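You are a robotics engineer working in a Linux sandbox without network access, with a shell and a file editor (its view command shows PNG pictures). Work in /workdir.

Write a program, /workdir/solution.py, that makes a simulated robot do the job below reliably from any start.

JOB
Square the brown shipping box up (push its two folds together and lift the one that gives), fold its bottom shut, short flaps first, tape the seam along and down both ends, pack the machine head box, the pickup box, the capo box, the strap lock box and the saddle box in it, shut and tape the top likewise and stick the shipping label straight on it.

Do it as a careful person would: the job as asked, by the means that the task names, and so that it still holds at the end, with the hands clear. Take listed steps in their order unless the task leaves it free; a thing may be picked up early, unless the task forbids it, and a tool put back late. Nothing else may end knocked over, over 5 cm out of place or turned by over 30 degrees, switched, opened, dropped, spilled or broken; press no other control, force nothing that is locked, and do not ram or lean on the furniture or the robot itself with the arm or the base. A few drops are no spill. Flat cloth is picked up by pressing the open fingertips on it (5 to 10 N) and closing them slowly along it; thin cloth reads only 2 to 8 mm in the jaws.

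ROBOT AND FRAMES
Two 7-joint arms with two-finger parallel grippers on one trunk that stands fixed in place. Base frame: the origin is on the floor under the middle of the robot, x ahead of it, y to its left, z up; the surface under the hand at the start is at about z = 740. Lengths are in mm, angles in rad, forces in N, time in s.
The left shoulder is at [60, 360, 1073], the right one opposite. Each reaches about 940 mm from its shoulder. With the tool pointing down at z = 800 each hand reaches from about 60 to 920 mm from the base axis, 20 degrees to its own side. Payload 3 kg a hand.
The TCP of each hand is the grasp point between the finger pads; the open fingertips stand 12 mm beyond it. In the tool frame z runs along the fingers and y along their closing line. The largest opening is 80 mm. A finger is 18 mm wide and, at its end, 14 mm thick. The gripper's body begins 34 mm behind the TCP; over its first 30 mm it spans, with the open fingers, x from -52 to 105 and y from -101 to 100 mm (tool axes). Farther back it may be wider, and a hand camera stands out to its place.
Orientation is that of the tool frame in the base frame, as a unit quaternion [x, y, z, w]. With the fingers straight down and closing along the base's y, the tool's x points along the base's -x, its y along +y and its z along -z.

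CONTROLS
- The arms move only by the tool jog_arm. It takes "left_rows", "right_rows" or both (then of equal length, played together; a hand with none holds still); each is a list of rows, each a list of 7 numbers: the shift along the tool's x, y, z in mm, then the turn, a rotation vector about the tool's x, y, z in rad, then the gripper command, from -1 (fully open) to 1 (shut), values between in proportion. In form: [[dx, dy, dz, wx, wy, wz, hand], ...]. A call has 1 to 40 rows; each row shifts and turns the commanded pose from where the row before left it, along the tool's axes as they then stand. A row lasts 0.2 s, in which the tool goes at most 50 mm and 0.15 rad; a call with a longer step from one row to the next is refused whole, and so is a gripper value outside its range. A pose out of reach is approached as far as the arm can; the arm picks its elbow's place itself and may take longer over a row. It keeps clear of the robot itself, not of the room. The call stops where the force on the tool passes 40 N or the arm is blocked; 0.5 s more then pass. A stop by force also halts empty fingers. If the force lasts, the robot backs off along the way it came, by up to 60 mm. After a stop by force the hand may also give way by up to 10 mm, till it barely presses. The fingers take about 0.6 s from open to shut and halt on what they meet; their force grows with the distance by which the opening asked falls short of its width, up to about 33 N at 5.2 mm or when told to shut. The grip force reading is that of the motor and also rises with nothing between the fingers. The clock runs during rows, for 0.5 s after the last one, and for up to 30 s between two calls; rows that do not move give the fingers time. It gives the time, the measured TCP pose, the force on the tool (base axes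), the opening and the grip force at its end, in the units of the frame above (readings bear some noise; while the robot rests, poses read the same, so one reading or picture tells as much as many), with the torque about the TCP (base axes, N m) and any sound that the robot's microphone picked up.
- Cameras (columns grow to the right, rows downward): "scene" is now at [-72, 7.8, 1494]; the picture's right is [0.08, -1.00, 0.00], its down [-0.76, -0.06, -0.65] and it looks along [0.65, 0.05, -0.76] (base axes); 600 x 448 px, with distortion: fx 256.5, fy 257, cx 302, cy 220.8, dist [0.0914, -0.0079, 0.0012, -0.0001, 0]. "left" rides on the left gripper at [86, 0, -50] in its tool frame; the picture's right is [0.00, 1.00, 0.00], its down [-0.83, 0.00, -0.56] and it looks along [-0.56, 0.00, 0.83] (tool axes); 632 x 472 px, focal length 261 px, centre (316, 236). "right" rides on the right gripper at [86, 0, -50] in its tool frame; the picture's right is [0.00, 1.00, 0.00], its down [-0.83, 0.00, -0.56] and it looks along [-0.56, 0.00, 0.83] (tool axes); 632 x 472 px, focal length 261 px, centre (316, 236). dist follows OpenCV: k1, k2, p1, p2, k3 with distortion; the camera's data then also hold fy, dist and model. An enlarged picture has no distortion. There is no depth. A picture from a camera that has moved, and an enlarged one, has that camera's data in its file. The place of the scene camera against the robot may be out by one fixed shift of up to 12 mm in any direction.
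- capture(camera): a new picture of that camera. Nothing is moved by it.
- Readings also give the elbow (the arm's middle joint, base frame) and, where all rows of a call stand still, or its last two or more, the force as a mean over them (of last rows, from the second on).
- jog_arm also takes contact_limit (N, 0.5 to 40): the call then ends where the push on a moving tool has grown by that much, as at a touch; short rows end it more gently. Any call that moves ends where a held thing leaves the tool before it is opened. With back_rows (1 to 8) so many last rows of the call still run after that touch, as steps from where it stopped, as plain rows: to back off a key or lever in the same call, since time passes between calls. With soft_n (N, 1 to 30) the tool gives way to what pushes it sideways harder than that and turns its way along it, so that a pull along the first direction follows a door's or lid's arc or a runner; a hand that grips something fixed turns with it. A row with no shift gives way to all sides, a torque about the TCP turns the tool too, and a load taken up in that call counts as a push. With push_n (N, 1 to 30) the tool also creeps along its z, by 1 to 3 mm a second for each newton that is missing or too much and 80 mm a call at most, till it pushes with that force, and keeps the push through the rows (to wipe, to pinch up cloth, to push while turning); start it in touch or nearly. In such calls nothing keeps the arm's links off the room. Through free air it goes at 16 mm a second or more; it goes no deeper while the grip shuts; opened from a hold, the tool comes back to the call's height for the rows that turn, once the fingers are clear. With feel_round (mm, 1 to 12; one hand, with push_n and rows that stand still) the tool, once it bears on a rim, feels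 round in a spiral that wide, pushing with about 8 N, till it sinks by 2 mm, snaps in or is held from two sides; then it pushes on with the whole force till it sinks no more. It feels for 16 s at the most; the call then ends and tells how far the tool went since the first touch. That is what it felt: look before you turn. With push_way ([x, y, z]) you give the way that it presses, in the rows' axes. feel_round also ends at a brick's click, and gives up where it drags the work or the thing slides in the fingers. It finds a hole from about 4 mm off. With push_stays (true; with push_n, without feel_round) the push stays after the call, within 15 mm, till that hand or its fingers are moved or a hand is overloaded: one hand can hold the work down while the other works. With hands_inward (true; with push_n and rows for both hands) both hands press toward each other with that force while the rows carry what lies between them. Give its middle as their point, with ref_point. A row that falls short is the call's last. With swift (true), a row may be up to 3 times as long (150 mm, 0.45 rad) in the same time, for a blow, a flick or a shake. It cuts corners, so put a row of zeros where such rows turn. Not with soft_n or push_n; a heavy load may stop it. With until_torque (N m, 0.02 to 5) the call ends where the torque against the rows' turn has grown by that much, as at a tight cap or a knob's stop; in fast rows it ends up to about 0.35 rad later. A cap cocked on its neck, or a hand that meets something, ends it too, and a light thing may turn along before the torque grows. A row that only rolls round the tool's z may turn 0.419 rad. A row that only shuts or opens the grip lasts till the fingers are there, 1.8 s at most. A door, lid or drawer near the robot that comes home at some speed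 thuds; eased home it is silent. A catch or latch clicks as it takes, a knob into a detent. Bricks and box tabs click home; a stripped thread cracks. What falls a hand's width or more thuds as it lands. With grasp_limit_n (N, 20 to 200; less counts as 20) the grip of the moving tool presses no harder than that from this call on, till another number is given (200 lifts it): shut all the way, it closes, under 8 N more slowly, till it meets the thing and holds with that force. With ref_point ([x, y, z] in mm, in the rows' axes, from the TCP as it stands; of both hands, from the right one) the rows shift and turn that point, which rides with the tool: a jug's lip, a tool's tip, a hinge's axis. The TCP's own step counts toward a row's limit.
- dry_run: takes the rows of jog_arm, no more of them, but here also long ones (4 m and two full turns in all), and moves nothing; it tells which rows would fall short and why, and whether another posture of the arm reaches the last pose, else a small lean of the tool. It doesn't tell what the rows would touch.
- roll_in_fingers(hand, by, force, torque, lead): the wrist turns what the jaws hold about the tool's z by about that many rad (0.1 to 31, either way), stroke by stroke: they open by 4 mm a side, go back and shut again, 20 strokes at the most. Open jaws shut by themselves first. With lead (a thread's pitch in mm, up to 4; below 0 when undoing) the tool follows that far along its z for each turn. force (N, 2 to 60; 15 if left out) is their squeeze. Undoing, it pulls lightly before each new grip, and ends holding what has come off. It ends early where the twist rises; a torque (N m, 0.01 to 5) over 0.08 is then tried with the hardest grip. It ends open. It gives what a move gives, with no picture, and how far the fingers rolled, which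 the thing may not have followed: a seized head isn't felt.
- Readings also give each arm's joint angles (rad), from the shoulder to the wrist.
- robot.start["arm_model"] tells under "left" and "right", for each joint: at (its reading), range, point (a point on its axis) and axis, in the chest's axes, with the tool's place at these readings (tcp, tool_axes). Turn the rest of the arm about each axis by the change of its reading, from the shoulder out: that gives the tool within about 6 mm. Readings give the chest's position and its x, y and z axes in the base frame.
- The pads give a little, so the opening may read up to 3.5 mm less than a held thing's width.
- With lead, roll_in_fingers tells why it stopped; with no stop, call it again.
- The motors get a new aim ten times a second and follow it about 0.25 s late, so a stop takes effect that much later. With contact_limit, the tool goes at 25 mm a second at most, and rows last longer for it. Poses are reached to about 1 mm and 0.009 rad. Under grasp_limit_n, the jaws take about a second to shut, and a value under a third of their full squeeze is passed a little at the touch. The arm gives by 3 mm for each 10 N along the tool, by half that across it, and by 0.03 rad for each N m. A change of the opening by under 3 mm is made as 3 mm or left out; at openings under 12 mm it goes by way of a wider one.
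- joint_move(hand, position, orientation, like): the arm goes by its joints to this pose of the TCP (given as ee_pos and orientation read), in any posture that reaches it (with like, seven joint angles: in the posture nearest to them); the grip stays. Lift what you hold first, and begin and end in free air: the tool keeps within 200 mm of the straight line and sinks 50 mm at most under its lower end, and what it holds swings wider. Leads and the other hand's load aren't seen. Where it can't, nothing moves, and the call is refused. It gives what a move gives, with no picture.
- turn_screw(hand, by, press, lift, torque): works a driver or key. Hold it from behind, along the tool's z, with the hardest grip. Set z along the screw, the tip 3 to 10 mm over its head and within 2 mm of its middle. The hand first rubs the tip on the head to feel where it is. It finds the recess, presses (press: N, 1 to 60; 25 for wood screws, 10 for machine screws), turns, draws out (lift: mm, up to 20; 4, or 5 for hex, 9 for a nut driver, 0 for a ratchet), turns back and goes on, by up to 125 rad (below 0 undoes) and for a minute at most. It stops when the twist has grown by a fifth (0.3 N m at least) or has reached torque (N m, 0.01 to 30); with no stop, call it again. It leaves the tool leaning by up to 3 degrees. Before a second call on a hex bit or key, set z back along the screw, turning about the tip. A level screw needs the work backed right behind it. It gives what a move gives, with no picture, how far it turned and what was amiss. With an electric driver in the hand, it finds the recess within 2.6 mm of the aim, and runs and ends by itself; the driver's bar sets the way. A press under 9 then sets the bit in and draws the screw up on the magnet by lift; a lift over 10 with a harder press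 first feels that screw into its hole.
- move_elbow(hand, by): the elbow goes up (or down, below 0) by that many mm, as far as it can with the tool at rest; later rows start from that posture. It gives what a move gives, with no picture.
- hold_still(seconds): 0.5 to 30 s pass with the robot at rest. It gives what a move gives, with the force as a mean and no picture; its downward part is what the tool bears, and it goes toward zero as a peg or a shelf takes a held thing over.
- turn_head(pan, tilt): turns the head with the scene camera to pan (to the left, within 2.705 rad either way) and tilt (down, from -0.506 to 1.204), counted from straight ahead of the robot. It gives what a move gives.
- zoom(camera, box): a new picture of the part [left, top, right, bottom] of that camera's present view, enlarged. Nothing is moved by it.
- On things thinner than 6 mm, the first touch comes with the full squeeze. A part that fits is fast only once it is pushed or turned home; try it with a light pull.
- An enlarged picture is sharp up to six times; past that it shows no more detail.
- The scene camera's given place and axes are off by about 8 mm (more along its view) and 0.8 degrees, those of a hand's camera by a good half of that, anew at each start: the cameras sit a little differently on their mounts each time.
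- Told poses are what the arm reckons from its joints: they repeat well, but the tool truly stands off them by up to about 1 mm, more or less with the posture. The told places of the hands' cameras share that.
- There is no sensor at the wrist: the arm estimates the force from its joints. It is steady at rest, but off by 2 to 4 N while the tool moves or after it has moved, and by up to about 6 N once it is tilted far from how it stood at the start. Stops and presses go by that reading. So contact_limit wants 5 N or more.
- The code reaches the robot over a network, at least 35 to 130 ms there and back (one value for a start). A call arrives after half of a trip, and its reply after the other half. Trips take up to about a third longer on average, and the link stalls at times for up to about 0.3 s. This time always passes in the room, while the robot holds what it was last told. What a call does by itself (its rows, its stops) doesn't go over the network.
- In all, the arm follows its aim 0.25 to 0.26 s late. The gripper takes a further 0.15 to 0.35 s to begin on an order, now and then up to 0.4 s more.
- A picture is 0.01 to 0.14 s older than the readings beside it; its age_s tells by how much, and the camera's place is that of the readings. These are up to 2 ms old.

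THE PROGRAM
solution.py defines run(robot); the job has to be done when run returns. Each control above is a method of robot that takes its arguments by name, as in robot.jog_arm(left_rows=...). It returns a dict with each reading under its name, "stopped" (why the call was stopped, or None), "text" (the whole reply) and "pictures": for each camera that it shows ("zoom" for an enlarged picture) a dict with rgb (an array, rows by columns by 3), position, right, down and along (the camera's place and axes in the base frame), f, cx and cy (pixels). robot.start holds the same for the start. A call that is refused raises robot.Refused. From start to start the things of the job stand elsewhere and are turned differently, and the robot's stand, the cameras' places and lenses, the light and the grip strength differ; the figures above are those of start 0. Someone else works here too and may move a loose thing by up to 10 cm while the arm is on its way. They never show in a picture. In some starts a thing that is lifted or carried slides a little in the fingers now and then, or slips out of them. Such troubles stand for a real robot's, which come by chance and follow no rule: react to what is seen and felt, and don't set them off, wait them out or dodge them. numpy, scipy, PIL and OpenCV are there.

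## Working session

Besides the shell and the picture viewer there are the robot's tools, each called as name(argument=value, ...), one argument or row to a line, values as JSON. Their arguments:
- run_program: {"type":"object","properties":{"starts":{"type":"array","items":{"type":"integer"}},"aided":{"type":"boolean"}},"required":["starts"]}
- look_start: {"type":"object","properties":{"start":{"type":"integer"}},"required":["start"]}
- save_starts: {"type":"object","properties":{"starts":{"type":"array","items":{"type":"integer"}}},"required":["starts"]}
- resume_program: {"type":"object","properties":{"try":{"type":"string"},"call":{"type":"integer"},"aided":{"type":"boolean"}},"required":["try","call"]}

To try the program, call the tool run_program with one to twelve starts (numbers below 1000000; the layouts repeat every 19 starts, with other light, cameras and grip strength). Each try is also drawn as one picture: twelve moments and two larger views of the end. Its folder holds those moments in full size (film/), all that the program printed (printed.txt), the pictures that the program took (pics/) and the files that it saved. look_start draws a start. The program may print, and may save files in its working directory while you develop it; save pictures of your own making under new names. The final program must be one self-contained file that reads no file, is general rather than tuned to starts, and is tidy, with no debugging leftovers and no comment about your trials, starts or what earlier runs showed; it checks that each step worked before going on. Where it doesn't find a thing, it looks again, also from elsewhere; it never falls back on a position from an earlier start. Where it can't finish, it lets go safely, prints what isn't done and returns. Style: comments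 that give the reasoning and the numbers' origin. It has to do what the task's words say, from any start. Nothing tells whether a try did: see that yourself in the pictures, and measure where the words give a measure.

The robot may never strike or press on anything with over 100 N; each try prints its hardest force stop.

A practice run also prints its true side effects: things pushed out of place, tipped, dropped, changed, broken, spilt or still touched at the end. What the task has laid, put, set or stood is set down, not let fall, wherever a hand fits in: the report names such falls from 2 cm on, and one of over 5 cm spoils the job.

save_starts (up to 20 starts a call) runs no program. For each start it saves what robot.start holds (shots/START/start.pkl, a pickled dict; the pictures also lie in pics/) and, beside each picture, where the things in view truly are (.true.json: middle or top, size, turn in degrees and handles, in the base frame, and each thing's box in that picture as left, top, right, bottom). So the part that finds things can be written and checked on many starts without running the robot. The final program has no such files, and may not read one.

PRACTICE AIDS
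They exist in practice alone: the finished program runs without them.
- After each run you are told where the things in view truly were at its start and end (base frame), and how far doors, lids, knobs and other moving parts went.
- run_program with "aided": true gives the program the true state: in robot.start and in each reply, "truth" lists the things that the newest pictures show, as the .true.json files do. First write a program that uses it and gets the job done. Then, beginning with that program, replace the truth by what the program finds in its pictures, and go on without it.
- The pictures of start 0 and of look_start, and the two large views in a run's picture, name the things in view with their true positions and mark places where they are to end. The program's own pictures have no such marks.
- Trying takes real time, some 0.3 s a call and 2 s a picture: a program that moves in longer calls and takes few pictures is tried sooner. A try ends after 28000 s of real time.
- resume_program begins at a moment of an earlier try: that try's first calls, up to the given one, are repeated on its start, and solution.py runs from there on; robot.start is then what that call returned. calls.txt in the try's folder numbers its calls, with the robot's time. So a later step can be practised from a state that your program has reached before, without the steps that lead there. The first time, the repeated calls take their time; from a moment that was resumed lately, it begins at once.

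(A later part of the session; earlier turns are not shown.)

```bash
cd /workdir; cat src/g_job.py
```

```text
# ---------------------------------------------------------------- the job

# Both arms reach the carton's ends and the gun's whole run only near this place, and with the seam
# about at the heading that best_heading gives. The clamp that turns it over needs a flatter one.
BEST_PLACE = np.array([515.0, 45.0, TABLE])
FLIP_HEADINGS = (-34, -38, -30, -26, -22)
SQUARING_OFFSETS, SQUARING_JAWS = (0, -25, 25), {"left": 40, "right": 10}
AMPLE = 0.15          # a reserve of the arms that leaves room for the carton to be a few mm off
WORK_RADIUS = 250.0   # how far from the carton's middle the hands come down as low as a small box
HOLDS = ((0, 40), (-40, 40), (40, 40), (0, 30), (0, 55))   # where, and at what lean, the carton is held aside


def best_heading(point):
    return -46 - 0.11 * (point[0] - BEST_PLACE[0])


def folding(rim, side):
    return folding_short(rim, side) + folding_long(rim, side)


def pickings(name, hands):
    """The ways to take a small box up, the plainest first."""
    return {(hand, side, pitch, yaw): picking(hand, goods_grip(name, side, pitch), yaw)
            for pitch in (0, 15, -15, 30, -30, 45, -45) for yaw in (0, 22, -22) for hand in hands for side in (1, -1)}


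def taping_held(rim, grip, felt, hold):
    """The gun's run together with the left hand's two holds."""
    (before, *run), (over, down) = taping(rim, grip, felt), holding(rim)
    return [{**over, **before}, down, *run[:3], over, *holding_aside(rim, *hold), *run[3:]]


class Job:
    """The steps of the job. Each looks again just before it touches, and checks what it has done."""

    def __init__(self, robot):
        self.rig = Rig(robot)
        self.sight = Sight(self.rig)
        self.room, self.things = self.rig.room, self.rig.room.things
        self.shear = FLAT
        self.work = {}    # where the carton is shut, for each height of its rim
        self.taken = {}   # where things were taken up

    def where(self, name):
        return self.things[name][0]

    def expect(self, name, pose=None, solids=None):
        """Notes what a step should have made of a thing; the next look starts from that."""
        self.things[name] = (pose or self.where(name), solids or self.things[name][1])

    def carry(self, hand, grip=None, balls=()):
        """Tells the planner what a hand holds: balls in the frame in which the tool's pose is grip."""
        self.rig.planner.arms[hand].load = [(*local(grip, ball[:3]), ball[3]) for ball in balls]

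    def approach(self, name, plan, keys, jaws, **terms):
        """Brings the hands before a thing for the best of the plans plan(*key), and looks at it from there.

        If the thing has been moved meanwhile, this starts over. Returns the key and the phases.
        """
        for _ in range(4):
            before = self.where(name)
            key = self.rig.ready({key: within(before, plan(*key)) for key in keys}, jaws, [name], **terms)
            if not self.sight.look(name):
                self.sight.seek(name)
            elif np.all(np.less(apart(before, self.where(name)), (15, 6))):
                return key, within(self.where(name), plan(*key))
        raise Failed(f"the {name} does not stay in its place")

    # ---- room to work in

    def reserve(self, name, plans, jaws):
        """What the arms would have to spare in the best of some plans on a thing."""
        plans = {k: within(self.where(name), plan) for k, plan in enumerate(plans)}
        return self.rig.select(plans, jaws, [name], ample=AMPLE)[0]

    def reserve_at(self, pose, rim, to_beat=-1):
        """The least that the arms would have to spare in shutting the carton there, and in turning it over."""
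        def reserves():
            self.expect(CARTON, solids=standing_carton(rim, upper=AJAR))
            yield self.reserve(TAPE_GUN, [fetching_gun(GUN_GRIP)], {"right": 50})
            if rim == BOTTOM_RIM:
                yield self.reserve(CARTON, [flipping(goal - heading(pose[1][:, 0])) for goal in FLIP_HEADINGS],
                                   {"left": 80, "right": 80})
            self.expect(CARTON, solids=standing_carton(rim))
            yield self.reserve(CARTON, [folding(rim, side) for side in (-1, 1)], {"left": 50, "right": 0})
            self.expect(CARTON, solids=standing_carton(rim, upper=SHUT))
            del self.things[TAPE_GUN]
            self.carry("right", GUN_GRIP, GUN_BALLS)
            yield self.reserve(CARTON, [taping_held(rim, GUN_GRIP, np.zeros(3), hold) for hold in HOLDS],
                               {"left": 80, "right": HANDLE_WIDTH})

        least = 9
        with self.room.supposing({CARTON: (pose, standing_carton(rim))}):
            for reserve in reserves():
                least = min(least, reserve)
                if least <= to_beat:
                    break
        self.carry("right")
        return least

    def work_place(self, rim):
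        """A free place for the carton at which the arms can shut it, and what they have to spare there."""
        ranked = []
        for point in grid(BEST_PLACE, 120, 24):
            for turn in (0, -4, 4):
                pose = spot(point, best_heading(point) + turn)
                space = self.room.space(pose, (END, SIDE), [CARTON])
                # The corners sweep 25 when it is turned, and a hand wants 80. One corner may jut over the bench's edge.
                if space > 25 and self.room.inside(point) > 120:
                    ranked.append((np.linalg.norm(point - BEST_PLACE) + 4 * abs(turn) + max(0, 80 - space) / 2, pose))
        best = (None, -1)
        for tried, (_, pose) in enumerate(sorted(ranked, key=lambda r: r[0])[:24]):
            best = max(best, (pose, self.reserve_at(pose, rim, best[1] + 0.05)), key=lambda b: b[1] - 0.06 * (b is not best))
            if best[1] > AMPLE - 0.03 * tried:   # the longer the search, the less will do
                break
        return best

    def squaring_reserve(self):
        return self.reserve(CARTON, [squaring(offset) for offset in SQUARING_OFFSETS], SQUARING_JAWS)

    def gun_places(self):
        """Where the gun lies, then free places close by, those farthest from the work first.

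        Within 38 mm and 18 degrees it still counts as being in its place.
        """
        home, middle, places = self.where(TAPE_GUN), spot((-141.5, 50.5, 0)), []
        for way in range(0, 360, 45):
            for turn in (0, -18, 18):
                pose = compose(home, compose(middle, compose(spot(38 * rot(Z, way) @ X, turn), inverse(middle))))
                gaps = [self.room.gaps(place(pose, s.pose[0] + s.edges(20)[0]), 0, [BENCH, TAPE_GUN]).min() for s in GUN]
                if min(gaps) > 8 and self.room.inside(place(pose, GUN[2].pose[0])) > 0:
                    places.append((np.linalg.norm(place(pose, GUN[0].pose[0]) - BEST_PLACE) - abs(turn), pose))
        return [home] + [pose for _, pose in sorted(places, key=lambda p: -p[0])]

    def make_room(self):
        """Chooses where the carton is to be shut, and clears the gun and the small boxes out of the way.

        What lies behind that place can only be reached as long as the carton is flat.
        """
        options = []
        for pose in self.gun_places():
            with self.room.supposing({TAPE_GUN: (pose, GUN), **dict.fromkeys(GOODS)}):
                least = min(self.squaring_reserve(), self.reserve(TAPE_GUN, [fetching_gun(GUN_GRIP)], {"right": 50}))
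                if least > 0 or least > -1 and not options:
                    work, reserves = zip(*(self.work_place(rim) for rim in (BOTTOM_RIM, TOP_RIM)))
                    options.append((min(least, *reserves), pose, work))
                    if max(option[0] for option in options) > 0.1 - 0.1 * len(options) or len(options) == 6:
                        break
        reserve, gun, work = max(options, key=lambda option: option[0], default=(-1, None, None))
        if reserve <= -1:
            raise Failed("there is no free place at which the arms can shut the carton")
        self.work = dict(zip((BOTTOM_RIM, TOP_RIM), work))
        if gun is not self.where(TAPE_GUN):
            self.drag_gun(gun)
        for name in GOODS:
            if self.in_the_way(name, reserve):
                self.set_down(name, *self.pick(name, ["left"] if self.picking_reserve(name, ["left"]) > 0 else HANDS))

    def picking_reserve(self, name, hands=HANDS):
        return self.reserve(name, pickings(name, hands).values(), dict.fromkeys(HANDS, goods_jaws(name)))

    def in_the_way(self, name, reserve):
        """Whether a small box would hinder the work on the carton, or be harder to take from beside that."""
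        gap = min(self.things[name][1][0].gaps(local(self.where(name), work[0] + 10 * Z)) for work in self.work.values())
        packed = dict.fromkeys(list(GOODS)[:list(GOODS).index(name)])
        with self.room.supposing({CARTON: (self.work[TOP_RIM], standing_carton(TOP_RIM)), **packed}):
            later = self.picking_reserve(name)
        if gap < np.hypot(END, SIDE) + 30 or later < AMPLE and later < self.picking_reserve(name) - 0.2:
            return True
        with self.room.supposing({other: None for other in GOODS if other != name}):
            enough = min(reserve - 0.1, AMPLE)
            return (self.squaring_reserve() < enough
                    or gap < WORK_RADIUS and self.reserve_at(self.work[BOTTOM_RIM], BOTTOM_RIM) < enough)

    # ---- the carton

    def open_carton(self):
        rig = self.rig
        _, (over, near, down, push, away) = self.approach(
            CARTON, squaring, [(offset,) for offset in SQUARING_OFFSETS], SQUARING_JAWS)
        rig.move(chain([over, near]))
        rig.move(down, contact_limit=12)
        rig.move(push)
        rig.move(away)
        self.shear, = self.sight.find(CARTON, lying_carton, [(30,), (45,), (15,), (FLAT,)])
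        if self.shear < 15:
            raise Failed(f"the carton's walls only opened by {self.shear:.0f} degrees")

    def stand_bottom_up(self):
        rig = self.rig
        keys = [(pitch, yaw, side) for pitch in (20, 30) for yaw, side in ((0, 1), (0, -1), (20, 1), (-20, -1))]
        _, (before, grasp, turned, stood, away) = self.approach(
            CARTON, lambda *key: standing_up(self.shear, *key), keys, {"right": 60})
        rig.move(chain([before, grasp]), step=25)
        if not rig.take({"right": BOARD}):
            raise Failed("the flap is not in the fingers")
        rig.move(turned, step=20, turn=0.08)
        rig.move(stood, step=5)
        rig.grip({"right": 30})
        rig.move(away)
        self.expect(CARTON, compose(self.where(CARTON), spot((HALF_LONG + HALF_SHORT * cos(self.shear), 0, 0))))
        self.see_shear(BOTTOM_RIM, self.shear)

    def see_shear(self, rim, guess):
        self.expect(CARTON, solids=standing_carton(rim, guess))
        self.shear, = self.sight.find(CARTON, lambda shear: standing_carton(rim, shear), [(guess,), (guess - 15,), (guess + 15,)])

    def set_square(self, rim, beyond):
        rig, work = self.rig, self.work[rim]
        _, (over, down, racked, stood, away) = self.approach(
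            CARTON, lambda *sides: overbending(rim, self.shear, beyond, compose(inverse(self.where(CARTON)), work), sides),
            [(1, 1), (1, -1), (-1, 1), (-1, -1)], {"left": 50, "right": 50})
        rig.move(chain([over, down]), step=25)
        if not rig.take({"left": BOARD, "right": BOARD}):
            raise Failed("the short flaps are not in the fingers")
        rig.move(racked, step=20, turn=0.1)
        rig.move(stood)
        rig.grip({"left": 40, "right": 40})
        rig.move(away)
        self.expect(CARTON, work)
        self.see_shear(rim, 90)

    def fold_flaps(self, rim):
        """Folds the upper end's flaps, the short ones first."""
        rig = self.rig
        _, (over, down, bend, push, hook, across, inward, roll, lift, *rest) = self.approach(
            CARTON, lambda side: folding(rim, side), [(-1,), (1,)], {"left": 50, "right": 0})
        rig.move(chain([over, down]), step=25)
        if not rig.take({"left": BOARD}):
            raise Failed("the short flap is not in the fingers")
        rig.move(bend, step=8, turn=0.06)
        rig.move(push, step=8)
        rig.grip({"left": 80})
        rig.move(hook, step=10)
        rig.move(across, step=25, jaws={"right": 40})
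        rig.move(inward, step=15)
        if not rig.take({"right": BOARD}):
            raise Failed("the long flap is not in the fingers")
        rig.move(roll, step=10, turn=0.06)
        rig.move(lift, step=25)
        self.expect(CARTON, solids=standing_carton(rim, upper=(85, 85, 0, 0)))
        rig.ready({0: rest}, {}, [CARTON], stay=["right"])
        _, down, hook, leave, flat, away = rest
        rig.move(down, step=20)
        rig.move(hook, step=8)
        rig.grip({"right": 12})
        rig.move(leave, step=15)
        rig.move(flat, step=10, last=GENTLY)
        rig.move(away, step=20)
        self.expect(CARTON, solids=standing_carton(rim, upper=AJAR))

    def turn_over(self):
        rig = self.rig
        now = heading(self.where(CARTON)[1][:, 0])
        (yaw,), (over, near, align, level, clamp, turned, down, away) = self.approach(
            CARTON, flipping, [(goal - now,) for goal in FLIP_HEADINGS], {"left": 80, "right": 80})
        rig.move(chain([over, near]), step=20)
        rig.move(align, step=4)
        rig.move(level, step=10)
        rig.move(clamp, step=4)
        rig.move(turned, step=20, turn=0.1)
        rig.move(down, step=5)
        rig.move(away, step=10)
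        self.expect(CARTON, compose(self.where(CARTON), spot((0, 0, 0), yaw)), standing_carton(TOP_RIM))
        self.shear = 90.0
        self.sight.find(CARTON)

    # ---- the tape

    def drag_gun(self, goal):
        rig = self.rig
        keys = [(along, pitch, side) for along in (-190, -235, -275) for pitch in (0, -20, 20) for side in (1, -1)]
        _, (over, near, down, drag, lift) = self.approach(
            TAPE_GUN, lambda *key: dragging_gun(compose(inverse(self.where(TAPE_GUN)), goal), *key), keys, {"right": 50})
        rig.move(chain([over, near]))
        rig.move(down, contact_limit=12)
        if not rig.take({"right": HANDLE_WIDTH}):
            raise Failed("the tape gun is not in the fingers")
        rig.move(drag, step=6, turn=0.04)
        rig.grip({"right": 50})
        rig.move(lift)
        self.expect(TAPE_GUN, goal)
        self.sight.find(TAPE_GUN)

    def take_gun(self):
        rig = self.rig
        _, (over, near, down, lift) = self.approach(TAPE_GUN, lambda: fetching_gun(GUN_GRIP), [()], {"right": 50})
        rig.move(chain([over, near]))
        rig.move(down, contact_limit=12)
        if not rig.take({"right": HANDLE_WIDTH}):
            raise Failed("the tape gun is not in the fingers")
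        self.taken[TAPE_GUN] = self.things.pop(TAPE_GUN)[0]
        self.carry("right", GUN_GRIP, GUN_BALLS)
        rig.move(lift, step=20)

    def put_gun_back(self, grip):
        rig = self.rig
        over, near, down, lift = phases = within(self.taken[TAPE_GUN], fetching_gun(grip))
        rig.ready({0: phases}, {}, self.things)   # the gun fits between them, as it came from there
        rig.move(near, step=25)
        rig.move(down, step=8)
        rig.grip({"right": 50})
        self.carry("right")
        self.things[TAPE_GUN] = (self.taken[TAPE_GUN], GUN)
        rig.move(lift)

    def tape_seam(self, rim):
        rig = self.rig
        self.take_gun()
        felt = np.zeros(3)
        hold, (over, down, *_) = self.approach(
            CARTON, lambda *hold: taping_held(rim, GUN_GRIP, felt, hold), HOLDS, {"left": 80})
        carton, grip = self.where(CARTON), self.sight.held(TAPE_GUN, "right", GUN, GUN_GRIP)

        def go(phase, step):
            rig.move(within(carton, taping(rim, grip, felt))[phase], step=step, turn=0.08)

        def feel(way, force, expected):
            felt[:] += (rig.press("right", carton[1] @ way, force, expected + 10) - expected) * way

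        rig.move(chain([over, down]), step=12, last=GENTLY)
        self.expect(CARTON, solids=standing_carton(rim, upper=SHUT))
        go(1, 10)
        feel(-X, 4.5, 6 + WALL_GIVE)
        go(2, 5)
        feel(-Z, 10, 4 + TOP_GIVE)
        go(3, 6)
        rig.move({"left": over["left"]}, step=25)
        plans = {key: within(carton, taping_held(rim, grip, felt, key))[6:] for key in (hold, *HOLDS)}
        over, down, *_ = plans[rig.ready(plans, {}, [CARTON], stay=["right"])]
        rig.move(down, step=15, last=GENTLY)
        go(4, 10)
        go(5, 5)
        go(6, 5)
        rig.heard = ""
        go(7, 4)
        for _ in range(5):   # the blade has to bear on the wall
            if "snap" not in rig.heard:
                rig.move({"right": [shifted(rig.aim["right"], 3 * carton[1][:, 0])] * 2})
        go(8, 8)
        rig.move(over)
        self.put_gun_back(grip)

    # ---- the goods

    def pick(self, name, hands=HANDS):
        """Takes a small box up, with the hand upright if it can be. Returns the hand, its side and its pitch."""
        rig, (length, width, height, _), plans = self.rig, GOODS[name], pickings(name, hands)
        (hand, side, pitch, _), (over, near, down, lift) = self.approach(
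            name, lambda *key: plans[key], plans, dict.fromkeys(HANDS, goods_jaws(name)))
        rig.move(chain([over, near]))
        rig.move(down, contact_limit=8)
        if not rig.take({hand: width}, 20):
            raise Failed(f"the {name} is not in the fingers")
        self.taken[name] = self.things.pop(name)[0]
        self.carry(hand, goods_grip(name, side, pitch), [(x, 0, height / 2, 32) for x in (25 - length / 2, 0, length / 2 - 25)])
        rig.move(lift, step=25)
        return hand, side, pitch

    def set_down(self, name, hand, side, pitch):
        """Puts the held box at a free place off the work, where the hand can take it upright."""
        rig, (length, width, _, _), ranked = self.rig, GOODS[name], []
        handy, laying_down = np.array([520, 380 if hand == "left" else -330, TABLE]), picking(hand, goods_grip(name, side, pitch))
        for point in grid(handy, 240):
            if self.room.inside(point) > length / 2 + 25 and all(
                    np.linalg.norm(point - work[0]) > WORK_RADIUS + length / 2 for work in self.work.values()):
                for yaw in range(0, 360, 45):
                    # The open fingers need room at its long sides.
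                    space = self.room.space(spot(point, yaw), (length / 2, width / 2 + 15))
                    ranked += [(np.linalg.norm(point - handy) / 8 - min(50, space), spot(point, yaw))] * int(space > 18)
        places = [pose for _, pose in sorted(ranked, key=lambda r: r[0])[:200]]
        plan = laying_down + picking(hand, goods_grip(name, side))[:3]
        with self.room.supposing({"work": (self.work[TOP_RIM], standing_carton(TOP_RIM))}):
            _, key, _ = rig.select({k: within(pose, plan) for k, pose in enumerate(places)}, {hand: goods_jaws(name)})
        pose = self.taken[name] if key is None else places[key]
        _, near, down, lift = phases = within(pose, laying_down)
        rig.ready({0: phases}, {})
        rig.move(near, step=25)
        rig.move(down, step=4, contact_limit=6, may_stop=True)
        rig.grip({hand: width + 20})
        self.carry(hand)
        rig.move(lift, step=25)
        self.things[name] = (pose, goods_solids(name))

    def pack(self, name, end, floor):
        rig, width = self.rig, GOODS[name][1]
        hand, side, pitch = self.pick(name)
        if pitch:   # only an upright hand fits into the carton
            self.set_down(name, hand, side, pitch)
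            hand, side, pitch = self.pick(name)
        leans = [end * lean for lean in (11, 6, 16)] if end else (0, 8, -8)
        keys = [(side, lean) for lean in leans for side in (1, -1)]
        _, (over, near, down, *shove, away) = self.approach(
            CARTON, lambda *key: stowing(name, hand, end, floor, *key), keys, {})
        rig.move(chain([over, near]), step=15)
        rig.move(down, step=4, contact_limit=5, may_stop=True)
        rig.grip({hand: width + 10})
        self.carry(hand)
        if end:
            rig.move(shove[0], step=15)
            rig.grip({hand: 0})
            rig.move(shove[1], step=6)
            rig.grip({hand: 80})
            rig.move(shove[2], step=6)
            rig.grip({hand: 50})
        rig.move(away, step=25)

    # ---- the label

    def stick_label(self):
        rig = self.rig
        _, (over, under, pinch, peel) = self.approach(SHIPPING_LABEL, peeling, [(1,), (-1,)], {"right": 40})
        rig.move(chain([over, under]), step=20)
        rig.move(pinch, step=4, jaws={"right": 20})
        rig.grip({"right": 12})
        rig.grip({"right": 0})
        rig.move(peel, step=5)
        self.expect(SHIPPING_LABEL, solids=LABEL[1:])
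        self.carry("right", ORIGIN, [(0, 0, 60, 55), (0, 0, 95, 50)])
        keys = [(side, lean) for lean in (50, 45, 55) for side in (1, -1)]
        _, (over, near, laid, *rest) = self.approach(CARTON, laying, keys, {"left": 50})
        rig.move(chain([over, near]), step=15)
        rig.move(laid, step=4, turn=0.05)
        self.carry("right")
        rig.ready({0: rest}, {"left": 50}, [CARTON], stay=["right"])
        _, pin, leave, away = rest
        rig.move(pin, step=15, last=GENTLY)
        rig.grip({"right": 20})
        rig.move(leave, step=6)
        rig.move(away, step=20)
        _, (over, near, dabs, away) = self.approach(CARTON, dabbing, [(1,), (-1,)], {"right": 40})
        rig.move(chain([over, near]))
        rig.move(dabs, step=12)
        rig.move(away)

    def steps(self):
        """The job as (what is done, method, arguments)."""
        # The two large boxes go to the carton's ends, on its short flaps; the others are piled up between them.
        packing, pile = [], BOARD
        for name, end in zip(GOODS, (-1, 1, 0, 0, 0)):
            packing.append((f"pack the {name}", self.pack, name, end, 2 * BOARD if end else pile))
            pile += 0 if end else GOODS[name][2]
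        return [("find the things", self.sight.survey),
                ("make room", self.make_room),
                ("open the flat carton", self.open_carton),
                ("stand it bottom up", self.stand_bottom_up),
                ("set it square", self.set_square, BOTTOM_RIM, 134),
                ("fold its bottom shut", self.fold_flaps, BOTTOM_RIM),
                ("tape its bottom", self.tape_seam, BOTTOM_RIM),
                ("turn it over", self.turn_over),
                ("set it back in its place", self.set_square, TOP_RIM, 90),
                *packing,
                ("fold its top shut", self.fold_flaps, TOP_RIM),
                ("tape its top", self.tape_seam, TOP_RIM),
                ("stick the label on", self.stick_label)]
```

```bash
cd /workdir; cat src/f_moves.py
```

```text
# ---------------------------------------------------------------- the hands' paths
# Each function gives a plan in the frame of the thing that is worked on. Its first phase is where
# the hands wait in free air while the thing is looked at once more.

TIP_EDGE = np.array([-FINGER_HALF_WIDTH, 0, TIP])   # the fingertips' edge on the side away from the camera
END, SIDE = HALF_LONG + BOARD, HALF_SHORT + BOARD    # the outer faces of the carton's walls


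def both(pairs):
    return {"left": [pair[0] for pair in pairs], "right": [pair[1] for pair in pairs]}


def squaring(offset):
    """Pushes the flat carton's folds together and lifts the right one; offset is along the folds.

    The left fingers lean outwards so that their fold cannot climb, the right ones inwards so that
    theirs does. The pushes are overlaps: the arms give, and 15 mm in all make the 17 N that open it.
    """
    def pair(shear, left_push, right_push, up=0.0, shift=0.0):
        lean = np.interp(shear, [40, 90], [10, 40])
        # As the left wall rises it meets the corners of the left hand's block, and the carton shifts.
        gap = max(0, BOARD * sin(shear - 6) - 0.5,
                  *((x * sin(shear) - z * cos(shear) + BOARD) / sin(shear) for x, z in ((36.8, 61), (32.9, 98))))
        shift = max(shift, gap)
        fold = (np.array([shift + 2 * HALF_LONG - right_push, offset, BOARD + up]) + 2 * HALF_SHORT * slope(shear)
                + BOARD * max(sin(lean), cos(shear - 90 - lean)) * slope(lean))
        return (tool_at((shift - gap + left_push, offset, 3.4 + up), frame(-slope(96), -X), TIP_EDGE),
                tool_at(fold, frame(-slope(90 + lean), slope(lean)), TIP_EDGE - 7 * Z))

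    start = [(2, -2), (2, 0), (2, 2), (2, 4), (3, 4), (4, 4), (5, 4), (6, 4), (6, 6), (6, 8), (6, 9), (6, 9)]
    rise = [(a, np.interp(a, [6, 20, 45], [9, 3, 1.5])) for a in [*range(8, 20, 2), *range(20, 102, 3)]]
    # While the right finger bears down on it, the carton cannot slide back: it does so as it gets flat.
    back = [pair(a, 0, np.interp(a, [35, 45, 101], [-8, -1, -2]), shift=np.interp(a, [36, 65], [0, 42]))
            for a in range(96, 34, -4)]
    return [both([pair(2, -6, -6, 110)]), both([pair(2, -6, -6, 45)]), both([pair(2, -6, -6)]),
            both([pair(a, push, push) for a, push in start + rise]),
            both(back + [(shifted(back[-1][0], 120 * Z), shifted(back[-1][1], 60 * Z + 20 * X))])]


def standing_up(shear, pitch, yaw, side):
    """Takes the lying carton by its upper long flap and stands it on its top flaps, where it lay.

    The hand is pitched where its body, 100 to either side, would otherwise meet the bench.
    """
    high = BOARD + 2 * HALF_SHORT * sin(shear)
    start = np.array([HALF_LONG + 2 * HALF_SHORT * cos(shear), -WALL / 2, high])
    end = np.array([HALF_LONG + 2 * HALF_SHORT * cos(shear), HALF_SHORT * sin(shear), BOTTOM_RIM + 0.5])
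    # 20 mm deep on the flap, and towards the carton's centre of mass.
    grip = (np.array([-58 * cos(shear), 20 - FLAP, BOARD / 2]), rot(Z, yaw) @ frame(Y, side * X))

    def held(crease, angle):
        return compose((crease, rot(X, -angle)), grip)

    turned = []
    for angle in steps(pitch, 90, 12):
        share = (angle - pitch) / (90 - pitch)
        crease = start + (end - start) * share
        crease[2] = BOTTOM_RIM * sin(angle) + high * cos(angle) + 10   # the lowest edge just clears the bench
        turned.append(held(crease, angle))
    grasp, stood = held(start - 0.6 * pitch * Z, pitch), held(end, 90)
    before = shifted(grasp, -55 * rot(Z, yaw) @ Y)
    return [{"right": poses} for poses in ([before], [grasp], turned, [stood], [shifted(stood, 70 * Z)])]


def overbending(rim, shear, beyond, goal, sides):
    """Holds the standing carton by both short flaps, racks it past square and sets it down square.

    The creases spring back by about half of what they were bent, so only that makes them rest square.
    """
    def pair(pose, angle, up):
        along = rot(Z, angle) @ X
        return [compose(pose, (end * (HALF_LONG * X + BOARD / 2 * np.cross(along, Z))
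                               + (rim - BOARD + FLAP - 22 + up) * Z, frame(-Z, end * side * along)))
                for end, side in zip((-1, 1), sides)]

    racked = [pair(ORIGIN, angle, 6) for angle in steps(shear, beyond, 20)]
    racked += [pair(between(ORIGIN, goal, share), beyond + (90 - beyond) * share, 6) for share in steps(0, 1, 0.25)]
    return [both([pair(ORIGIN, shear, 90)]), both([pair(ORIGIN, shear, 0)]), both(racked),
            both([pair(goal, 90, 0)]), both([pair(goal, 90, 70)])]


def on_flap(crease, out, angle, along, off=BOARD):
    """A point of a flap folded in by angle: along from its crease, and off its inner face."""
    return crease + along * (cos(angle) * Z - sin(angle) * out) + off * (cos(angle) * out + sin(angle) * Z)


def end_grip(rim, angle, side, back=0.0):
    """The right hand on the end of the near long flap, its fingers along the crease."""
    crease = np.array([HALF_LONG - 13, -HALF_SHORT, rim])
    way = on_flap(0, -Y, angle, 1, 0)
    R = frame(-cos(15) * X - sin(15) * way, side * way)
    return on_flap(crease, -Y, angle, 55, BOARD / 2) - back * R[:, 2], R


def folding_short(rim, side):
    """Folds both short flaps, then the near long one over them.

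    The carton is too light to stand against a crease, so one hand always holds it: the left grips its
    flap while the right folds the other, whose body then stands before the long flaps' ends as a stop.
    The left flap is first bent in, as far as the other can pass the hand: between the long flaps it keeps
    the walls from racking under the push.
    """
    left_crease, right_crease = (np.array([end * HALF_LONG, 0, rim - BOARD]) for end in (-1, 1))
    # At this lean the left hand fits between the upright long flaps and leaves the near one room to fold.
    leaning = frame(-sin(24) * Y - cos(24) * Z, -Y)

    def left(x, height):
        return tool_at((x, 4, rim + height), leaning, TIP_EDGE)

    def hook(angle):   # with the inner face of one open finger
        x, _, z = on_flap(left_crease, -X, angle, 72)
        return left(x + 40, z - rim)

    def push(angle, off=BOARD):
        # The fingertips only have friction when about square to the flap. They push high up on it, but at
        # most 32 in from the crease, or the hand's body meets the long flaps.
        R = frame(-slope(np.clip(angle, 6, 20)), side * Z)
        point = on_flap(right_crease, X, angle, min(80, 32 / max(sin(angle), 0.1)), off)
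        return tool_at(point, R, [-side * FINGER_HALF_WIDTH, 0, TIP])

    held = left(-HALF_LONG - BOARD / 2, 52)
    return [{"left": [shifted(held, 98 * Z)], "right": [push(0, 60)]},
            {"left": [held], "right": [push(0, 12)]},
            {"left": [compose((left_crease, rot(Y, angle)), shifted(held, -left_crease)) for angle in steps(0, 33, 6)]},
            {"right": [push(angle) for angle in steps(0, 92, 6)]},
            {"left": [hook(angle) for angle in steps(8, 48, 8)] + [left(-2, 20), left(0, -3)]},
            {"right": [shifted(push(92), 12 * Z), shifted(push(92), 30 * Z + 75 * X), end_grip(rim, 0, side, 55)]},
            {"right": [end_grip(rim, 0, side)]},
            {"right": [end_grip(rim, angle, side) for angle in steps(0, 58, 8)]},
            {"left": [left(0, 140)]}]


def holder(rim, x, y, height, outward=-X, lean=30):
    """The left hand's open fingers on the shut flaps; it leans outward, away from the other hand."""
    R = frame(-sin(lean) * outward - cos(lean) * Z, outward)
    return tool_at((x, y, rim + BOARD + height), R, TIP_EDGE * [-1, 1, 1])


def folding_long(rim, side):
    """Hooks the far long flap while the right hand holds the near one, then presses both flat.

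    The pads bear little twist, so this is done close to the holding hand. Left alone, the flaps
    spring back about half way.
    """
    def at(y, height):
        return holder(rim, 56, y, height, lean=15)

    def hook(angle, off=BOARD, up=0.0):
        _, y, z = on_flap(np.array([0, HALF_SHORT, -BOARD]), Y, angle, 75, off)
        return at(y - 40, z + up)

    return [Afresh(left=[hook(0, 16, 50)]), {"left": [hook(0, 16)]},
            {"left": [hook(angle) for angle in steps(0, 46, 8)] + [at(0, 26)]},
            {"right": [end_grip(rim, 58, side, 55)]},
            {"left": [at(0, 8), at(0, -6)]}, {"left": [at(0, 90)]}]


def holding(rim):
    """Holds both long flaps down near the end where the taping finishes; the camera hangs beyond them.

    The arm gives by 0.4 mm for each N, so the hand bears down with about 22 N.
    """
    return [{"left": [holder(rim, -66, 0, height) for height in heights]} for heights in ([90], [10, -9])]


def holding_aside(rim, x, lean):
    """Once the tape has caught both flaps, the left hand holds the carton from the far side of the gun's way."""
    return [Afresh(left=[holder(rim, x, 100, 60, Y, lean)]), {"left": [holder(rim, x, 66, h, Y, lean) for h in (10, -9)]}]


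# The hand on the gun's handle. The pads alone cannot bear the gun's nose; at this pitch the handle's
# end comes to lie under the hand's block.
GUN_GRIP = (np.array([-188.5, 33.0, -4.0]), rot(Y, -26) @ frame(-Z, X))
GUN_BALLS = ((0, 0, 0, 30), (-105.5, 59, 0, 62), (-46, 25, 0, 38), (-236, 33, 0, 20), (-281, 33, 0, 20))
HANDLE_WIDTH = 22.0


NEAR_RAKE, FAR_RAKE, CUT_RAKE = 28, -66, -39
TAPE_END = 58.0   # the leaflet shows the tape a good half of the way down the end walls
WALL_GIVE, TOP_GIVE = 7.0, 4.0   # how far arm and grip give when the roller presses on a wall and on the top


def taping(rim, grip, felt):
    """Runs the gun up the carton's right end, along the seam and down its left end, and cuts the tape.

    felt shifts the gun's path to where touch has found the carton. The roller goes round the edges with
    a few mm to spare, as it would jam on the boards' steps. rake is the nose's lead over the handle.
    """
    high = rim + BOARD

    def gun(point, rake, part=np.zeros(3)):
        return compose(tool_at(point + felt, rot(Y, rake) @ np.column_stack([-Z, X, -Y]), part), grip)

    def edge(end, angle, out, rake):
        return gun(np.array([end * END, 0, high]) + (ROLLER + out) * slope(angle), rake)

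    def wall(end, down, out, rake):
        return gun(np.array([end * (END + ROLLER + out), 0, high - down]), rake)

    def seam(x, out, rake):
        return gun(np.array([x, 0, high + ROLLER + out]), rake)

    return [{"right": [wall(1, TAPE_END, 40, NEAR_RAKE)]},
            {"right": [wall(1, TAPE_END, 6, NEAR_RAKE)]},
            {"right": [wall(1, 5, -WALL_GIVE - 4, NEAR_RAKE), edge(1, 20, -3, 23), edge(1, 45, 2, 16), edge(1, 70, 4, 10),
                       edge(1, 90, 4, 5), seam(END - 14, 4, -4)]},
            {"right": [seam(END - 60, -TOP_GIVE, -4)]},
            {"right": [seam(0, -TOP_GIVE, -20), seam(15 - END, -TOP_GIVE, -35)]},
            {"right": [seam(4 - END, -TOP_GIVE, -40), edge(-1, 110, 0, -45), edge(-1, 135, 2, -52),
                       edge(-1, 160, 2, -59), wall(-1, 5, 0, FAR_RAKE), wall(-1, 11, -6, FAR_RAKE)]},
            {"right": [wall(-1, TAPE_END, -12, FAR_RAKE)]},
            {"right": [wall(-1, TAPE_END, -7, -50), wall(-1, TAPE_END, -4, CUT_RAKE)]},
            {"right": [wall(-1, TAPE_END, 50, CUT_RAKE)]}]


def fetching_gun(grip):
    return [{"right": [shifted(grip, up * Z)]} for up in (130, 40, 0, 140)]


def dragging_gun(goal, along, pitch, side):
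    """Drags the gun over the mat to goal, by whatever part of its handle the hand can get at."""
    grip = (np.array([along, 33.0, -2.0]), rot(Y, pitch) @ frame(-Z, side * X))
    there = compose(goal, grip)
    return [{"right": [pose]} for pose in (shifted(grip, 130 * Z), shifted(grip, 40 * Z), grip, there, shifted(there, 130 * Z))]


def flipping(yaw):
    """Clamps the carton's long walls between the open fingertips and turns it end over end.

    The fingertips only have friction within 8 degrees of square to the wall. So they first close pitched,
    at a yaw to the carton at which both arms reach, and it slides into line between them. They then clamp
    as near the open end as the hands' cameras allow, so that the wrists clear the bench when it is over.
    """
    low, high = 109.0, BOTTOM_RIM + BOARD
    askew = (SIDE + 56 * abs(sin(yaw))) / cos(yaw) - SIDE   # the open fingertips reach 56 to either side

    def pair(angle, gap, up, pitch=7):
        roll, pitch = rot(Y, angle), pitch * cos(angle) * abs(cos(angle))
        centre = (END * sin(angle) + max(low * cos(angle), (low - high) * cos(angle)) + up) * Z
        return [compose(spot((0, 0, 0), yaw),
                        tool_at(centre + out * (SIDE + gap + FINGER_HALF_WIDTH * abs(sin(pitch))),
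                                roll @ frame(-cos(pitch) * out - sin(pitch) * Z, -Z), TIP * Z)) for out in (Y, -Y)]

    return [both([pair(0, askew + 22, 70, 25)]), both([pair(0, askew + 10, 20, 25)]),
            both([pair(0, -1.5, 20, 25), pair(0, 5, 20, 25)]), both([pair(0, 5, 0)]), both([pair(0, -5, 0)]),
            both([pair(angle, -5, 14) for angle in steps(0, 180, 8)]), both([pair(180, -5, -1)]),
            both([pair(180, 10, -1), pair(180, 22, 50)])]


def goods_grip(name, side, pitch=0.0):
    """The hand across a small box's width, at most 45 from the end that will face the carton's wall.

    The TCP is level with its top: only so shallow a grip keeps the wrist above the carton's flaps.
    """
    length, _, height, _ = GOODS[name]
    return (np.array([side * min(0, 45 - length / 2), 0, height - abs(pitch) / 8]),
            rot(Y, pitch) @ frame(-Z, side * X))


def goods_jaws(name):
    return min(80, GOODS[name][1] + 30)


def picking(hand, grip, yaw=0.0):
    """Comes down on a small box, or sets it down. At a yaw, the box swings into line as the jaws shut."""
    p, R = grip[0], rot(Z, yaw) @ grip[1]
    return [{hand: [(p + by, R)]} for by in (70 * Z - 40 * R[:, 2], 30 * Z, 0 * Z, 60 * Z)]


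def stowing(name, hand, end, floor, side, lean):
    """Lowers a small box into the carton: onto the pile in the middle, or towards one end (end = +-1).

    The hand only fits in with its body along the seam, and then has 11 mm of play that way, and more as
    it leans. So it leans to set a box down off the middle, leans the other way to get the shut fingers
    behind it, and shoves it to the end by opening them.
    """
    _, width, height, _ = GOODS[name]

    def at(lean, z, x=None):
        x = np.sign(lean) * (11 if end else -6) + 0.75 * lean if x is None else x
        return np.array([x, -28 * side, z]), frame(-slope(90 + lean), side * Y)

    down = floor + height * cos(lean) + width / 2 * abs(sin(lean))
    above = TOP_RIM + FLAP + height + 20
    phases = [[at(lean, z)] for z in (above, down + 12, down)]
    if end:
        over, low, back = floor + height + TIP + 12, floor + height + 3, lean - end * 22
        phases += [[at(lean, over), at(0, over), at(back, over)],
                   [at(back, low + 2), at(0, low, -end * 11)], [at(0, low, end * 5)]]
    return [{hand: poses} for poses in phases + [[at(0 if end else lean, above)]]]


def fingertips(point, pitch, way=X, side=1):
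    """The hand pointing along way, pitched down, with its fingers one over the other."""
    return tool_at(point, frame(cos(pitch) * way - sin(pitch) * Z, side * np.cross(Z, way)), TIP * Z)


def peeling(side):
    """Pinches the label's free end and peels it up and forward off the feeder.

    At 60 degrees the hand's body clears the bench. The jaws shut where the end comes to be
    as it bends up about the feeder's edge.
    """
    edge = (STRIP - LABEL_HALF[0]) * X
    under, pinch = fingertips(edge - 14 * X, 60, side=side), fingertips(edge + 6 * slope(30) + 12 * slope(120), 60, side=side)
    off = [fingertips(edge + peeled * X + (peeled + 14) * slope(180 - angle), 60, side=side)
           for peeled, angle in ((5, 55), (30, 55), (60, 60), (90, 60))]
    return [{"right": poses} for poses in ([shifted(under, 70 * Z - 40 * X)], [shifted(under, -40 * X), under],
                                           [pinch], off + [shifted(off[-1], 60 * Z)])]


# As on the leaflet, the label lies lengthwise on the near flap; here it keeps 13 from the edge.
LABEL_PLACE = np.array([0, -30, TOP_RIM + BOARD])


def laying(side, lean):
    """Sets the hanging label's far edge on the carton and lowers it strip by strip, drawing back to the right.

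    Its glue holds on to the lower finger, so the left hand pins the far strip before the right one leaves.
    """
    def held(angles, pitch, up=0.0):
        bend = LABEL_PLACE - LABEL_HALF[0] * X + (0.4 + up) * Z + sum(STRIP * slope(a) for a in angles)
        return fingertips(bend + 13 * slope(pitch), pitch, -X, side)

    def pin(height):
        return holder(TOP_RIM, -46, LABEL_PLACE[1], height, lean=lean)

    hanging = (56, 59, 60)
    laid = [held(hanging, 50), held((52, 42, 30), 55), held((45, 25, 0), 60), held((30, 0, 0), 62), held((14, 0, 0), 65)]
    away = [shifted(laid[-1], by) for by in (8 * X - 3 * Z, 35 * X + 3 * Z, 60 * X + 70 * Z)]
    return [{"right": [held(hanging, 50, 70)]}, {"right": [held(hanging, 50, 8)]}, {"right": laid},
            Afresh(left=[shifted(pin(50), -25 * X)]), {"left": [pin(10), pin(-5)]}, {"right": away}, {"left": [pin(70)]}]


def dabbing(side):
    """Presses each strip of the label down with the open fingertips."""
    def at(strip, up):
        return tool_at(LABEL_PLACE + strip * STRIP * X + up * Z, frame(-Z, side * X), TIP * Z)

    dabs = [at(strip, up) for strip in (-1.5, -0.5, 0.5, 1.5) for up in (8, -3, -3, -3, 8)]
    return [{"right": [at(-1.5, 70)]}, {"right": dabs[:1]}, {"right": dabs}, {"right": [at(1.5, 70)]}]
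```

```bash
cd /workdir; cat src/c_rig.py src/d_things.py src/h_run.py
```

```text
# ---------------------------------------------------------------- driving the robot

ROW_STEP, ROW_TURN = 45.0, 0.14   # a little under the limits of a row
GENTLY = 3.5                      # the step at which a hand lands; at 12 the arm's swing alone strikes with 40 N
PARKED = {"left": np.array([0.1, -1.1, 0.0, 2.65, 0.0, 1.55, 0.1]),
          "right": np.array([-0.5, -1.1, 0.0, 2.65, 0.0, 1.55, -0.5])}


class Rig:
    """Moves the hands along poses in the base frame and keeps the latest readings."""

    def __init__(self, robot):
        self.robot, self.reply = robot, robot.start
        self.room = Room()
        self.planner = Planner(robot.start, self.room)
        # Rows count from the commanded pose, which under load is not the measured one.
        self.aim = {hand: self.pose(hand) for hand in HANDS}
        self.jaws = {hand: self.opening(hand) for hand in HANDS}
        self.heard = ""   # the sounds since a step last began to listen

    def pose(self, hand):
        return (np.array(self.reply[hand + "_ee_pos"], float),
                Rotation.from_quat(self.reply[hand + "_orientation"]).as_matrix())

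    def force(self, hand):
        return np.array(self.reply[hand + "_contact_force"], float)

    def opening(self, hand):
        return float(self.reply[hand + "_grip_width"])

    def joints(self):
        return {hand: np.array(self.reply[hand + "_joint angles"], float) for hand in HANDS}

    def play(self, rows, **options):
        """Plays rows {hand: rows}, 40 to a call; returns why it stopped, or None."""
        for i in range(0, len(next(iter(rows.values()))), 40):
            self.reply = self.robot.jog_arm(**{hand + "_rows": r[i:i + 40] for hand, r in rows.items()}, **options)
            self.heard += self.reply.get("heard", "")
            if self.reply["stopped"]:
                break
        return self.reply["stopped"]

    def move(self, paths, step=ROW_STEP, turn=ROW_TURN, last=None, jaws=None, may_stop=False, **options):
        """Takes the hands through waypoints {hand: poses}, opened to jaws {hand: mm}.

        step and turn are the most for one row, which lasts 0.2 s; last is the step on the last leg.
        """
        self.jaws.update(jaws or {})
        dense, _ = densify({hand: [self.aim[hand]] + p for hand, p in paths.items()}, step, turn, last)
        rows = {}
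        for hand, poses in dense.items():
            self.planner.guard(hand, self.joints()[hand], poses)
            grip = float(np.clip(1 - self.jaws[hand] / 40, -1, 1))
            rows[hand] = [[*map(float, a[1].T @ (b[0] - a[0])), *map(float, turn_between(a[1], b[1])), grip]
                          for a, b in zip([self.aim[hand]] + poses, poses)]
        stopped = self.play(rows, **options)
        for hand, poses in dense.items():
            off = np.linalg.norm(poses[-1][0] - self.pose(hand)[0])
            askew = np.linalg.norm(turn_between(poses[-1][1], self.pose(hand)[1]))
            if not stopped and (off > 20 or askew > 0.15):   # more than the arm gives under 40 N
                stopped = f"the {hand} hand fell short by {off:.0f} mm and {askew:.2f} rad"
        for hand, poses in dense.items():
            self.aim[hand] = self.pose(hand) if stopped else poses[-1]
            self.planner.arms[hand].opening = self.opening(hand)
        if stopped and not may_stop:
            raise Failed(stopped)
        return stopped

    def grip(self, jaws, **options):
        """Sets the openings {hand: mm} with the tools at rest, and waits for the fingers."""
        self.move({hand: [self.aim[hand]] * 3 for hand in jaws}, jaws=jaws, may_stop=True, **options)

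    def take(self, widths, squeeze=200):
        """Shuts the hands on things {hand: width}; tells whether each holds something that wide."""
        self.grip({hand: 0 for hand in widths}, grasp_limit_n=squeeze)
        return all(self.holds(hand, width) for hand, width in widths.items())

    def holds(self, hand, width):
        # The pads give by up to 3.5 mm; empty jaws read nothing.
        return max(width - 5, 0.6) < self.opening(hand) < width + 4

    def press(self, hand, way, force, most):
        """Edges a hand along a way until it pushes with that force; returns how far it went.

        The force is estimated from the joints and is only steady at rest, with an offset that depends
        on the last move. So it is read between steps, against its value after the first of them.
        """
        start, gone, idle = self.aim[hand], 1.5, None
        while gone <= most:
            self.move({hand: [shifted(start, gone * way)] * 2})
            idle = self.force(hand) if idle is None else idle
            missing = force - (idle - self.force(hand)) @ way
            if missing < 0.1 * force:
                return gone
            gone += float(np.clip(0.35 * missing, 1.5, 3.0))   # the arm gives by 0.3 mm or more for each N
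        raise Failed(f"the {hand} hand met nothing to press on")

    def leg(self, hand, q, pose=None, splits=2):
        """One joint move to the posture q; a move that the robot refuses is tried in halves."""
        p, R = pose or self.planner.arms[hand].pose(q)
        try:
            self.reply = self.robot.joint_move(hand=hand, position=p.tolist(), like=q.tolist(),
                                               orientation=Rotation.from_matrix(R).as_quat().tolist())
        except self.robot.Refused:
            return (splits > 0 and self.leg(hand, (self.joints()[hand] + q) / 2, None, splits - 1)
                    and self.leg(hand, q, pose, splits - 1))
        self.aim[hand] = self.pose(hand) if self.reply["stopped"] else (p, R)
        if self.reply["stopped"]:
            raise Failed(self.reply["stopped"])
        return True

    def swing(self, hand, goal, pose):
        """Goes by the joints, through free air, into the posture goal, which reaches pose."""
        for attempt in range(5):
            way = self.planner.way(hand, self.joints(), goal, direct=attempt == 0)
            if way is None:
                break
            chain = [self.joints()[hand]]
            for q in way:   # short legs, so that the robot's own way is the one that was checked
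                chain += list(np.linspace(chain[-1], q, 2 + int(np.abs(q - chain[-1])[:6].max() / 1.0))[1:])
            if all(self.leg(hand, q, pose if q is chain[-1] else None) for q in chain[1:]):
                return
        raise Failed(f"no free way for the {hand} arm")

    def park(self, hand):
        """Folds an idle arm back over its own base, out of the other's way and the head camera's."""
        if np.abs(self.joints()[hand] - PARKED[hand]).max() > 0.25:
            self.swing(hand, PARKED[hand], self.planner.arms[hand].pose(PARKED[hand]))

    def select(self, plans, jaws, touch=(), stay=(), ample=0.3):
        """Of the plans {key: phases}, the first that has room to spare, else the roomiest: (reserve, key, postures).

        jaws are the openings that the plans begin with. Hands in stay keep their posture; an arm that
        has no part in a plan is taken as parked.
        """
        best = (-9, None, None)
        for key, phases in plans.items():
            now = {hand: q if hand in stay or hand in chain(phases) else PARKED[hand]
                   for hand, q in self.joints().items()}
            for hand in HANDS:
                self.planner.arms[hand].opening = jaws.get(hand, self.opening(hand))
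            start = {**{hand: poses[:1] for hand, poses in phases[0].items()},
                     **{hand: [self.aim[hand]] for hand in stay if hand in chain(phases)}}
            spare, postures = self.planner.choose([start, dict(phases[0]), *phases[1:]], now, touch, stay)
            if spare > best[0]:
                best = (spare, key, postures)
            if spare > ample:
                break
        for hand in HANDS:
            self.planner.arms[hand].opening = self.opening(hand)
        return best

    def ready(self, plans, jaws, touch=(), stay=()):
        """Brings the hands to the start of the best plan, in postures that serve for all of it; returns its key."""
        _, key, postures = self.select(plans, jaws, touch, stay)
        if postures is None:
            raise Failed("no posture of the arms serves for the move")
        for hand in HANDS:
            if hand not in stay and hand not in chain(plans[key]):
                self.park(hand)
        first, now = plans[key][0], self.joints()
        hands = [hand for hand in HANDS if hand in first and hand not in stay]
        if (self.planner.mutual(postures["left"][None], now["right"][None])
                < self.planner.mutual(now["left"][None], postures["right"][None])):
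            hands.reverse()   # the arm whose goal is not in the other's way goes first
        for hand in hands:
            self.swing(hand, postures[hand], first[hand][0])
        change = {hand: width for hand, width in jaws.items()
                  if hand in hands and abs(width - self.jaws[hand]) > 1}
        if change:
            self.grip(change)
        return key


# ---------------------------------------------------------------- the things and their measures

# The carton, measured in close pictures. Its creases lie on the inner faces. Its frame stands on the
# bench under its middle, x along the seam. The short flaps' creases are one board lower than the long ones'.
BOARD, FLAP, WALL = 3.6, 86.0, 101.0
HALF_LONG, HALF_SHORT = 115.0, 86.0
BOTTOM_RIM = FLAP + WALL   # height of the long flaps' creases while it stands bottom up, on its top flaps
TOP_RIM = BOARD + WALL     # and once it stands on its shut bottom
# Fold angles of the two short and the two long flaps at one end: upright, taped down, and sprung back.
OPEN, SHUT, AJAR = (0, 0, 0, 0), (90, 90, 90, 90), (87, 87, 42, 42)
FLAT = 2.4                 # the angle between its walls as it lies at first
CARTON, TAPE_GUN, SHIPPING_LABEL, LEAFLET, BENCH = "carton", "tape gun", "label", "leaflet", "bench"

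# The blue mat on the bench, about its middle. A wall runs along its left edge and one along its back,
# a wooden rim along its front, and loose guitar parts lie to its right.
MAT_HALF = np.array([384.0, 495.0])
MAT = [Solid((0, 0, -0.1), (*MAT_HALF, 0.1), "mat"),
       Solid((-MAT_HALF[0] - 100, 0, -1), (100, 700, 0.5), "brown", vague=True),
       Solid((0, MAT_HALF[1] + 18, 150), (MAT_HALF[0], 10, 150), "white", vague=True),
       Solid((MAT_HALF[0] + 50, 0, 500), (50, 900, 500)), Solid((0, -MAT_HALF[1] - 245, 25), (MAT_HALF[0], 200, 25))]

# The small boxes in the order of the task: length, width, height and colour.
GOODS = {"machine head box": (110, 50, 38, "green"), "pickup box": (96, 48, 36, "blue"),
         "capo box": (90, 40, 28, "red"), "strap lock box": (70, 42, 30, "yellow"),
         "saddle box": (80, 44, 25, "purple")}

# The tape gun lies on its side. Its frame: the middle of the roller, x from the handle to the nose, z up.
ROLLER, GUN_HALF = 12.0, 29.0
BLADE = np.array([-10.5, 25.5, 0.0])
GUN = [Solid((-105.5, 59.5, 0), (54, 54, 24), "orange brown", round=True),
       Solid((-105.5, 59.5, 0), (38, 38, 24.5), "red", round=True),
       Solid((-229.5, 33, 0), (64.3, 9.7, 14.5), "red"),
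       Solid((0, 0, 0), (ROLLER, ROLLER, 25), "black", round=True, vague=True),
       Solid((-85, 30, -22), (85, 35, 7))]

# The label lies on its feeder. Its frame: its middle, x from the end that juts out to the other one.
# It bends at every quarter of its length; the first bend is at the feeder's edge.
LABEL_HALF, STRIP, FEEDER_HEIGHT = np.array([57.0, 46.0]), 28.5, 75.0
LABEL = [Solid((0, 0, 0), (*LABEL_HALF, 0.2), "white"),
         Solid((30, 0, -FEEDER_HEIGHT / 2 - 1), (53.5, 59, FEEDER_HEIGHT / 2 - 1), "black")]

# The leaflet is an A3 board that leans back on a prop. Its frame: the middle of its foot, y to the back.
LEAFLET_LEAN = 27.0
LEAFLET_BOARD = [Solid(rot(X, -LEAFLET_LEAN) @ [0, 2, 148.5], (210, 2, 148.5), "white", rot(X, -LEAFLET_LEAN)),
                 Solid(rot(X, -LEAFLET_LEAN) @ [0, 20, 165], (218, 28, 140), None, rot(X, -LEAFLET_LEAN)),
                 # The mat before it and beside it tells it from the white wall.
                 Solid((0, -14, 0), (210, 8, 0.1), "mat", vague=True),
                 *[Solid((x, 40, 0), (10, 40, 0.1), "mat", vague=True) for x in (-245, 245)]]


def goods_solids(name):
    length, width, height, colour = GOODS[name]
    return [Solid((0, 0, height / 2), (length / 2, width / 2, height / 2), colour + " white grey")]   # white in shadow is grey


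def carton_solids(shear=90.0, upper=OPEN, lower=OPEN):
    """The carton's twelve boards about its middle, z along its walls; shear is the angle between those."""
    across = rot(Z, shear) @ X
    solids = []
    for along, half, to_wall, high, kind in ((across, HALF_SHORT, HALF_LONG * X, WALL / 2 - BOARD, 0),
                                             (X, HALF_LONG, HALF_SHORT * across, WALL / 2, 1)):
        for k, side in enumerate((-1, 1), 2 * kind):
            out = np.cross(Z, along) * side * (1 if kind else -1)
            middle = side * to_wall
            solids.append(Solid(middle + BOARD / 2 * out, (half, BOARD / 2, high), "brown", frame(Z, along)))
            for end, angle in ((1, upper[k]), (-1, lower[k])):
                way = end * cos(angle) * Z - sin(angle) * out
                face = cos(angle) * out + end * sin(angle) * Z
                solids.append(Solid(middle + end * high * Z + FLAP / 2 * way + BOARD / 2 * face,
                                    (half - BOARD, BOARD / 2, FLAP / 2), "brown", frame(way, along)))
    return solids


def moved(solids, pose):
    return [Solid(place(pose, s.pose[0]), s.half, s.colour, pose[1] @ s.pose[1], s.round, s.vague) for s in solids]


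def lying_carton(shear):
    """The carton on a long wall. The frame is under the left fold's middle, x towards the right fold."""
    middle = np.array([HALF_LONG + HALF_SHORT * cos(shear), 0, BOARD + HALF_SHORT * sin(shear)])
    solids = moved(carton_solids(shear), (middle, rot(X, 90)))
    for solid in solids[3:9]:   # the two lower walls, with their flaps, lie in the upper ones' black shadow
        solid.vague = shear < 12
    return solids


def standing_carton(rim, shear=90.0, upper=OPEN):
    """The carton on one end: on its open top flaps, or on its shut bottom."""
    return moved(carton_solids(shear, upper, OPEN if rim == BOTTOM_RIM else SHUT), spot((rim - WALL / 2) * Z))


# What is sought on the bench, the large things first, and by how much each may be turned. The flat
# carton lies with its folds to the left and the right; a small box is the same when turned half round.
THINGS = {CARTON: (lying_carton(FLAT), 45), LEAFLET: (LEAFLET_BOARD, 22), TAPE_GUN: (GUN, 180),
          SHIPPING_LABEL: (LABEL, 180), **{name: (goods_solids(name), 90) for name in GOODS}}


def run(robot):
    job = Job(robot)
    for what, step, *arguments in job.steps():
        step(*arguments)
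```

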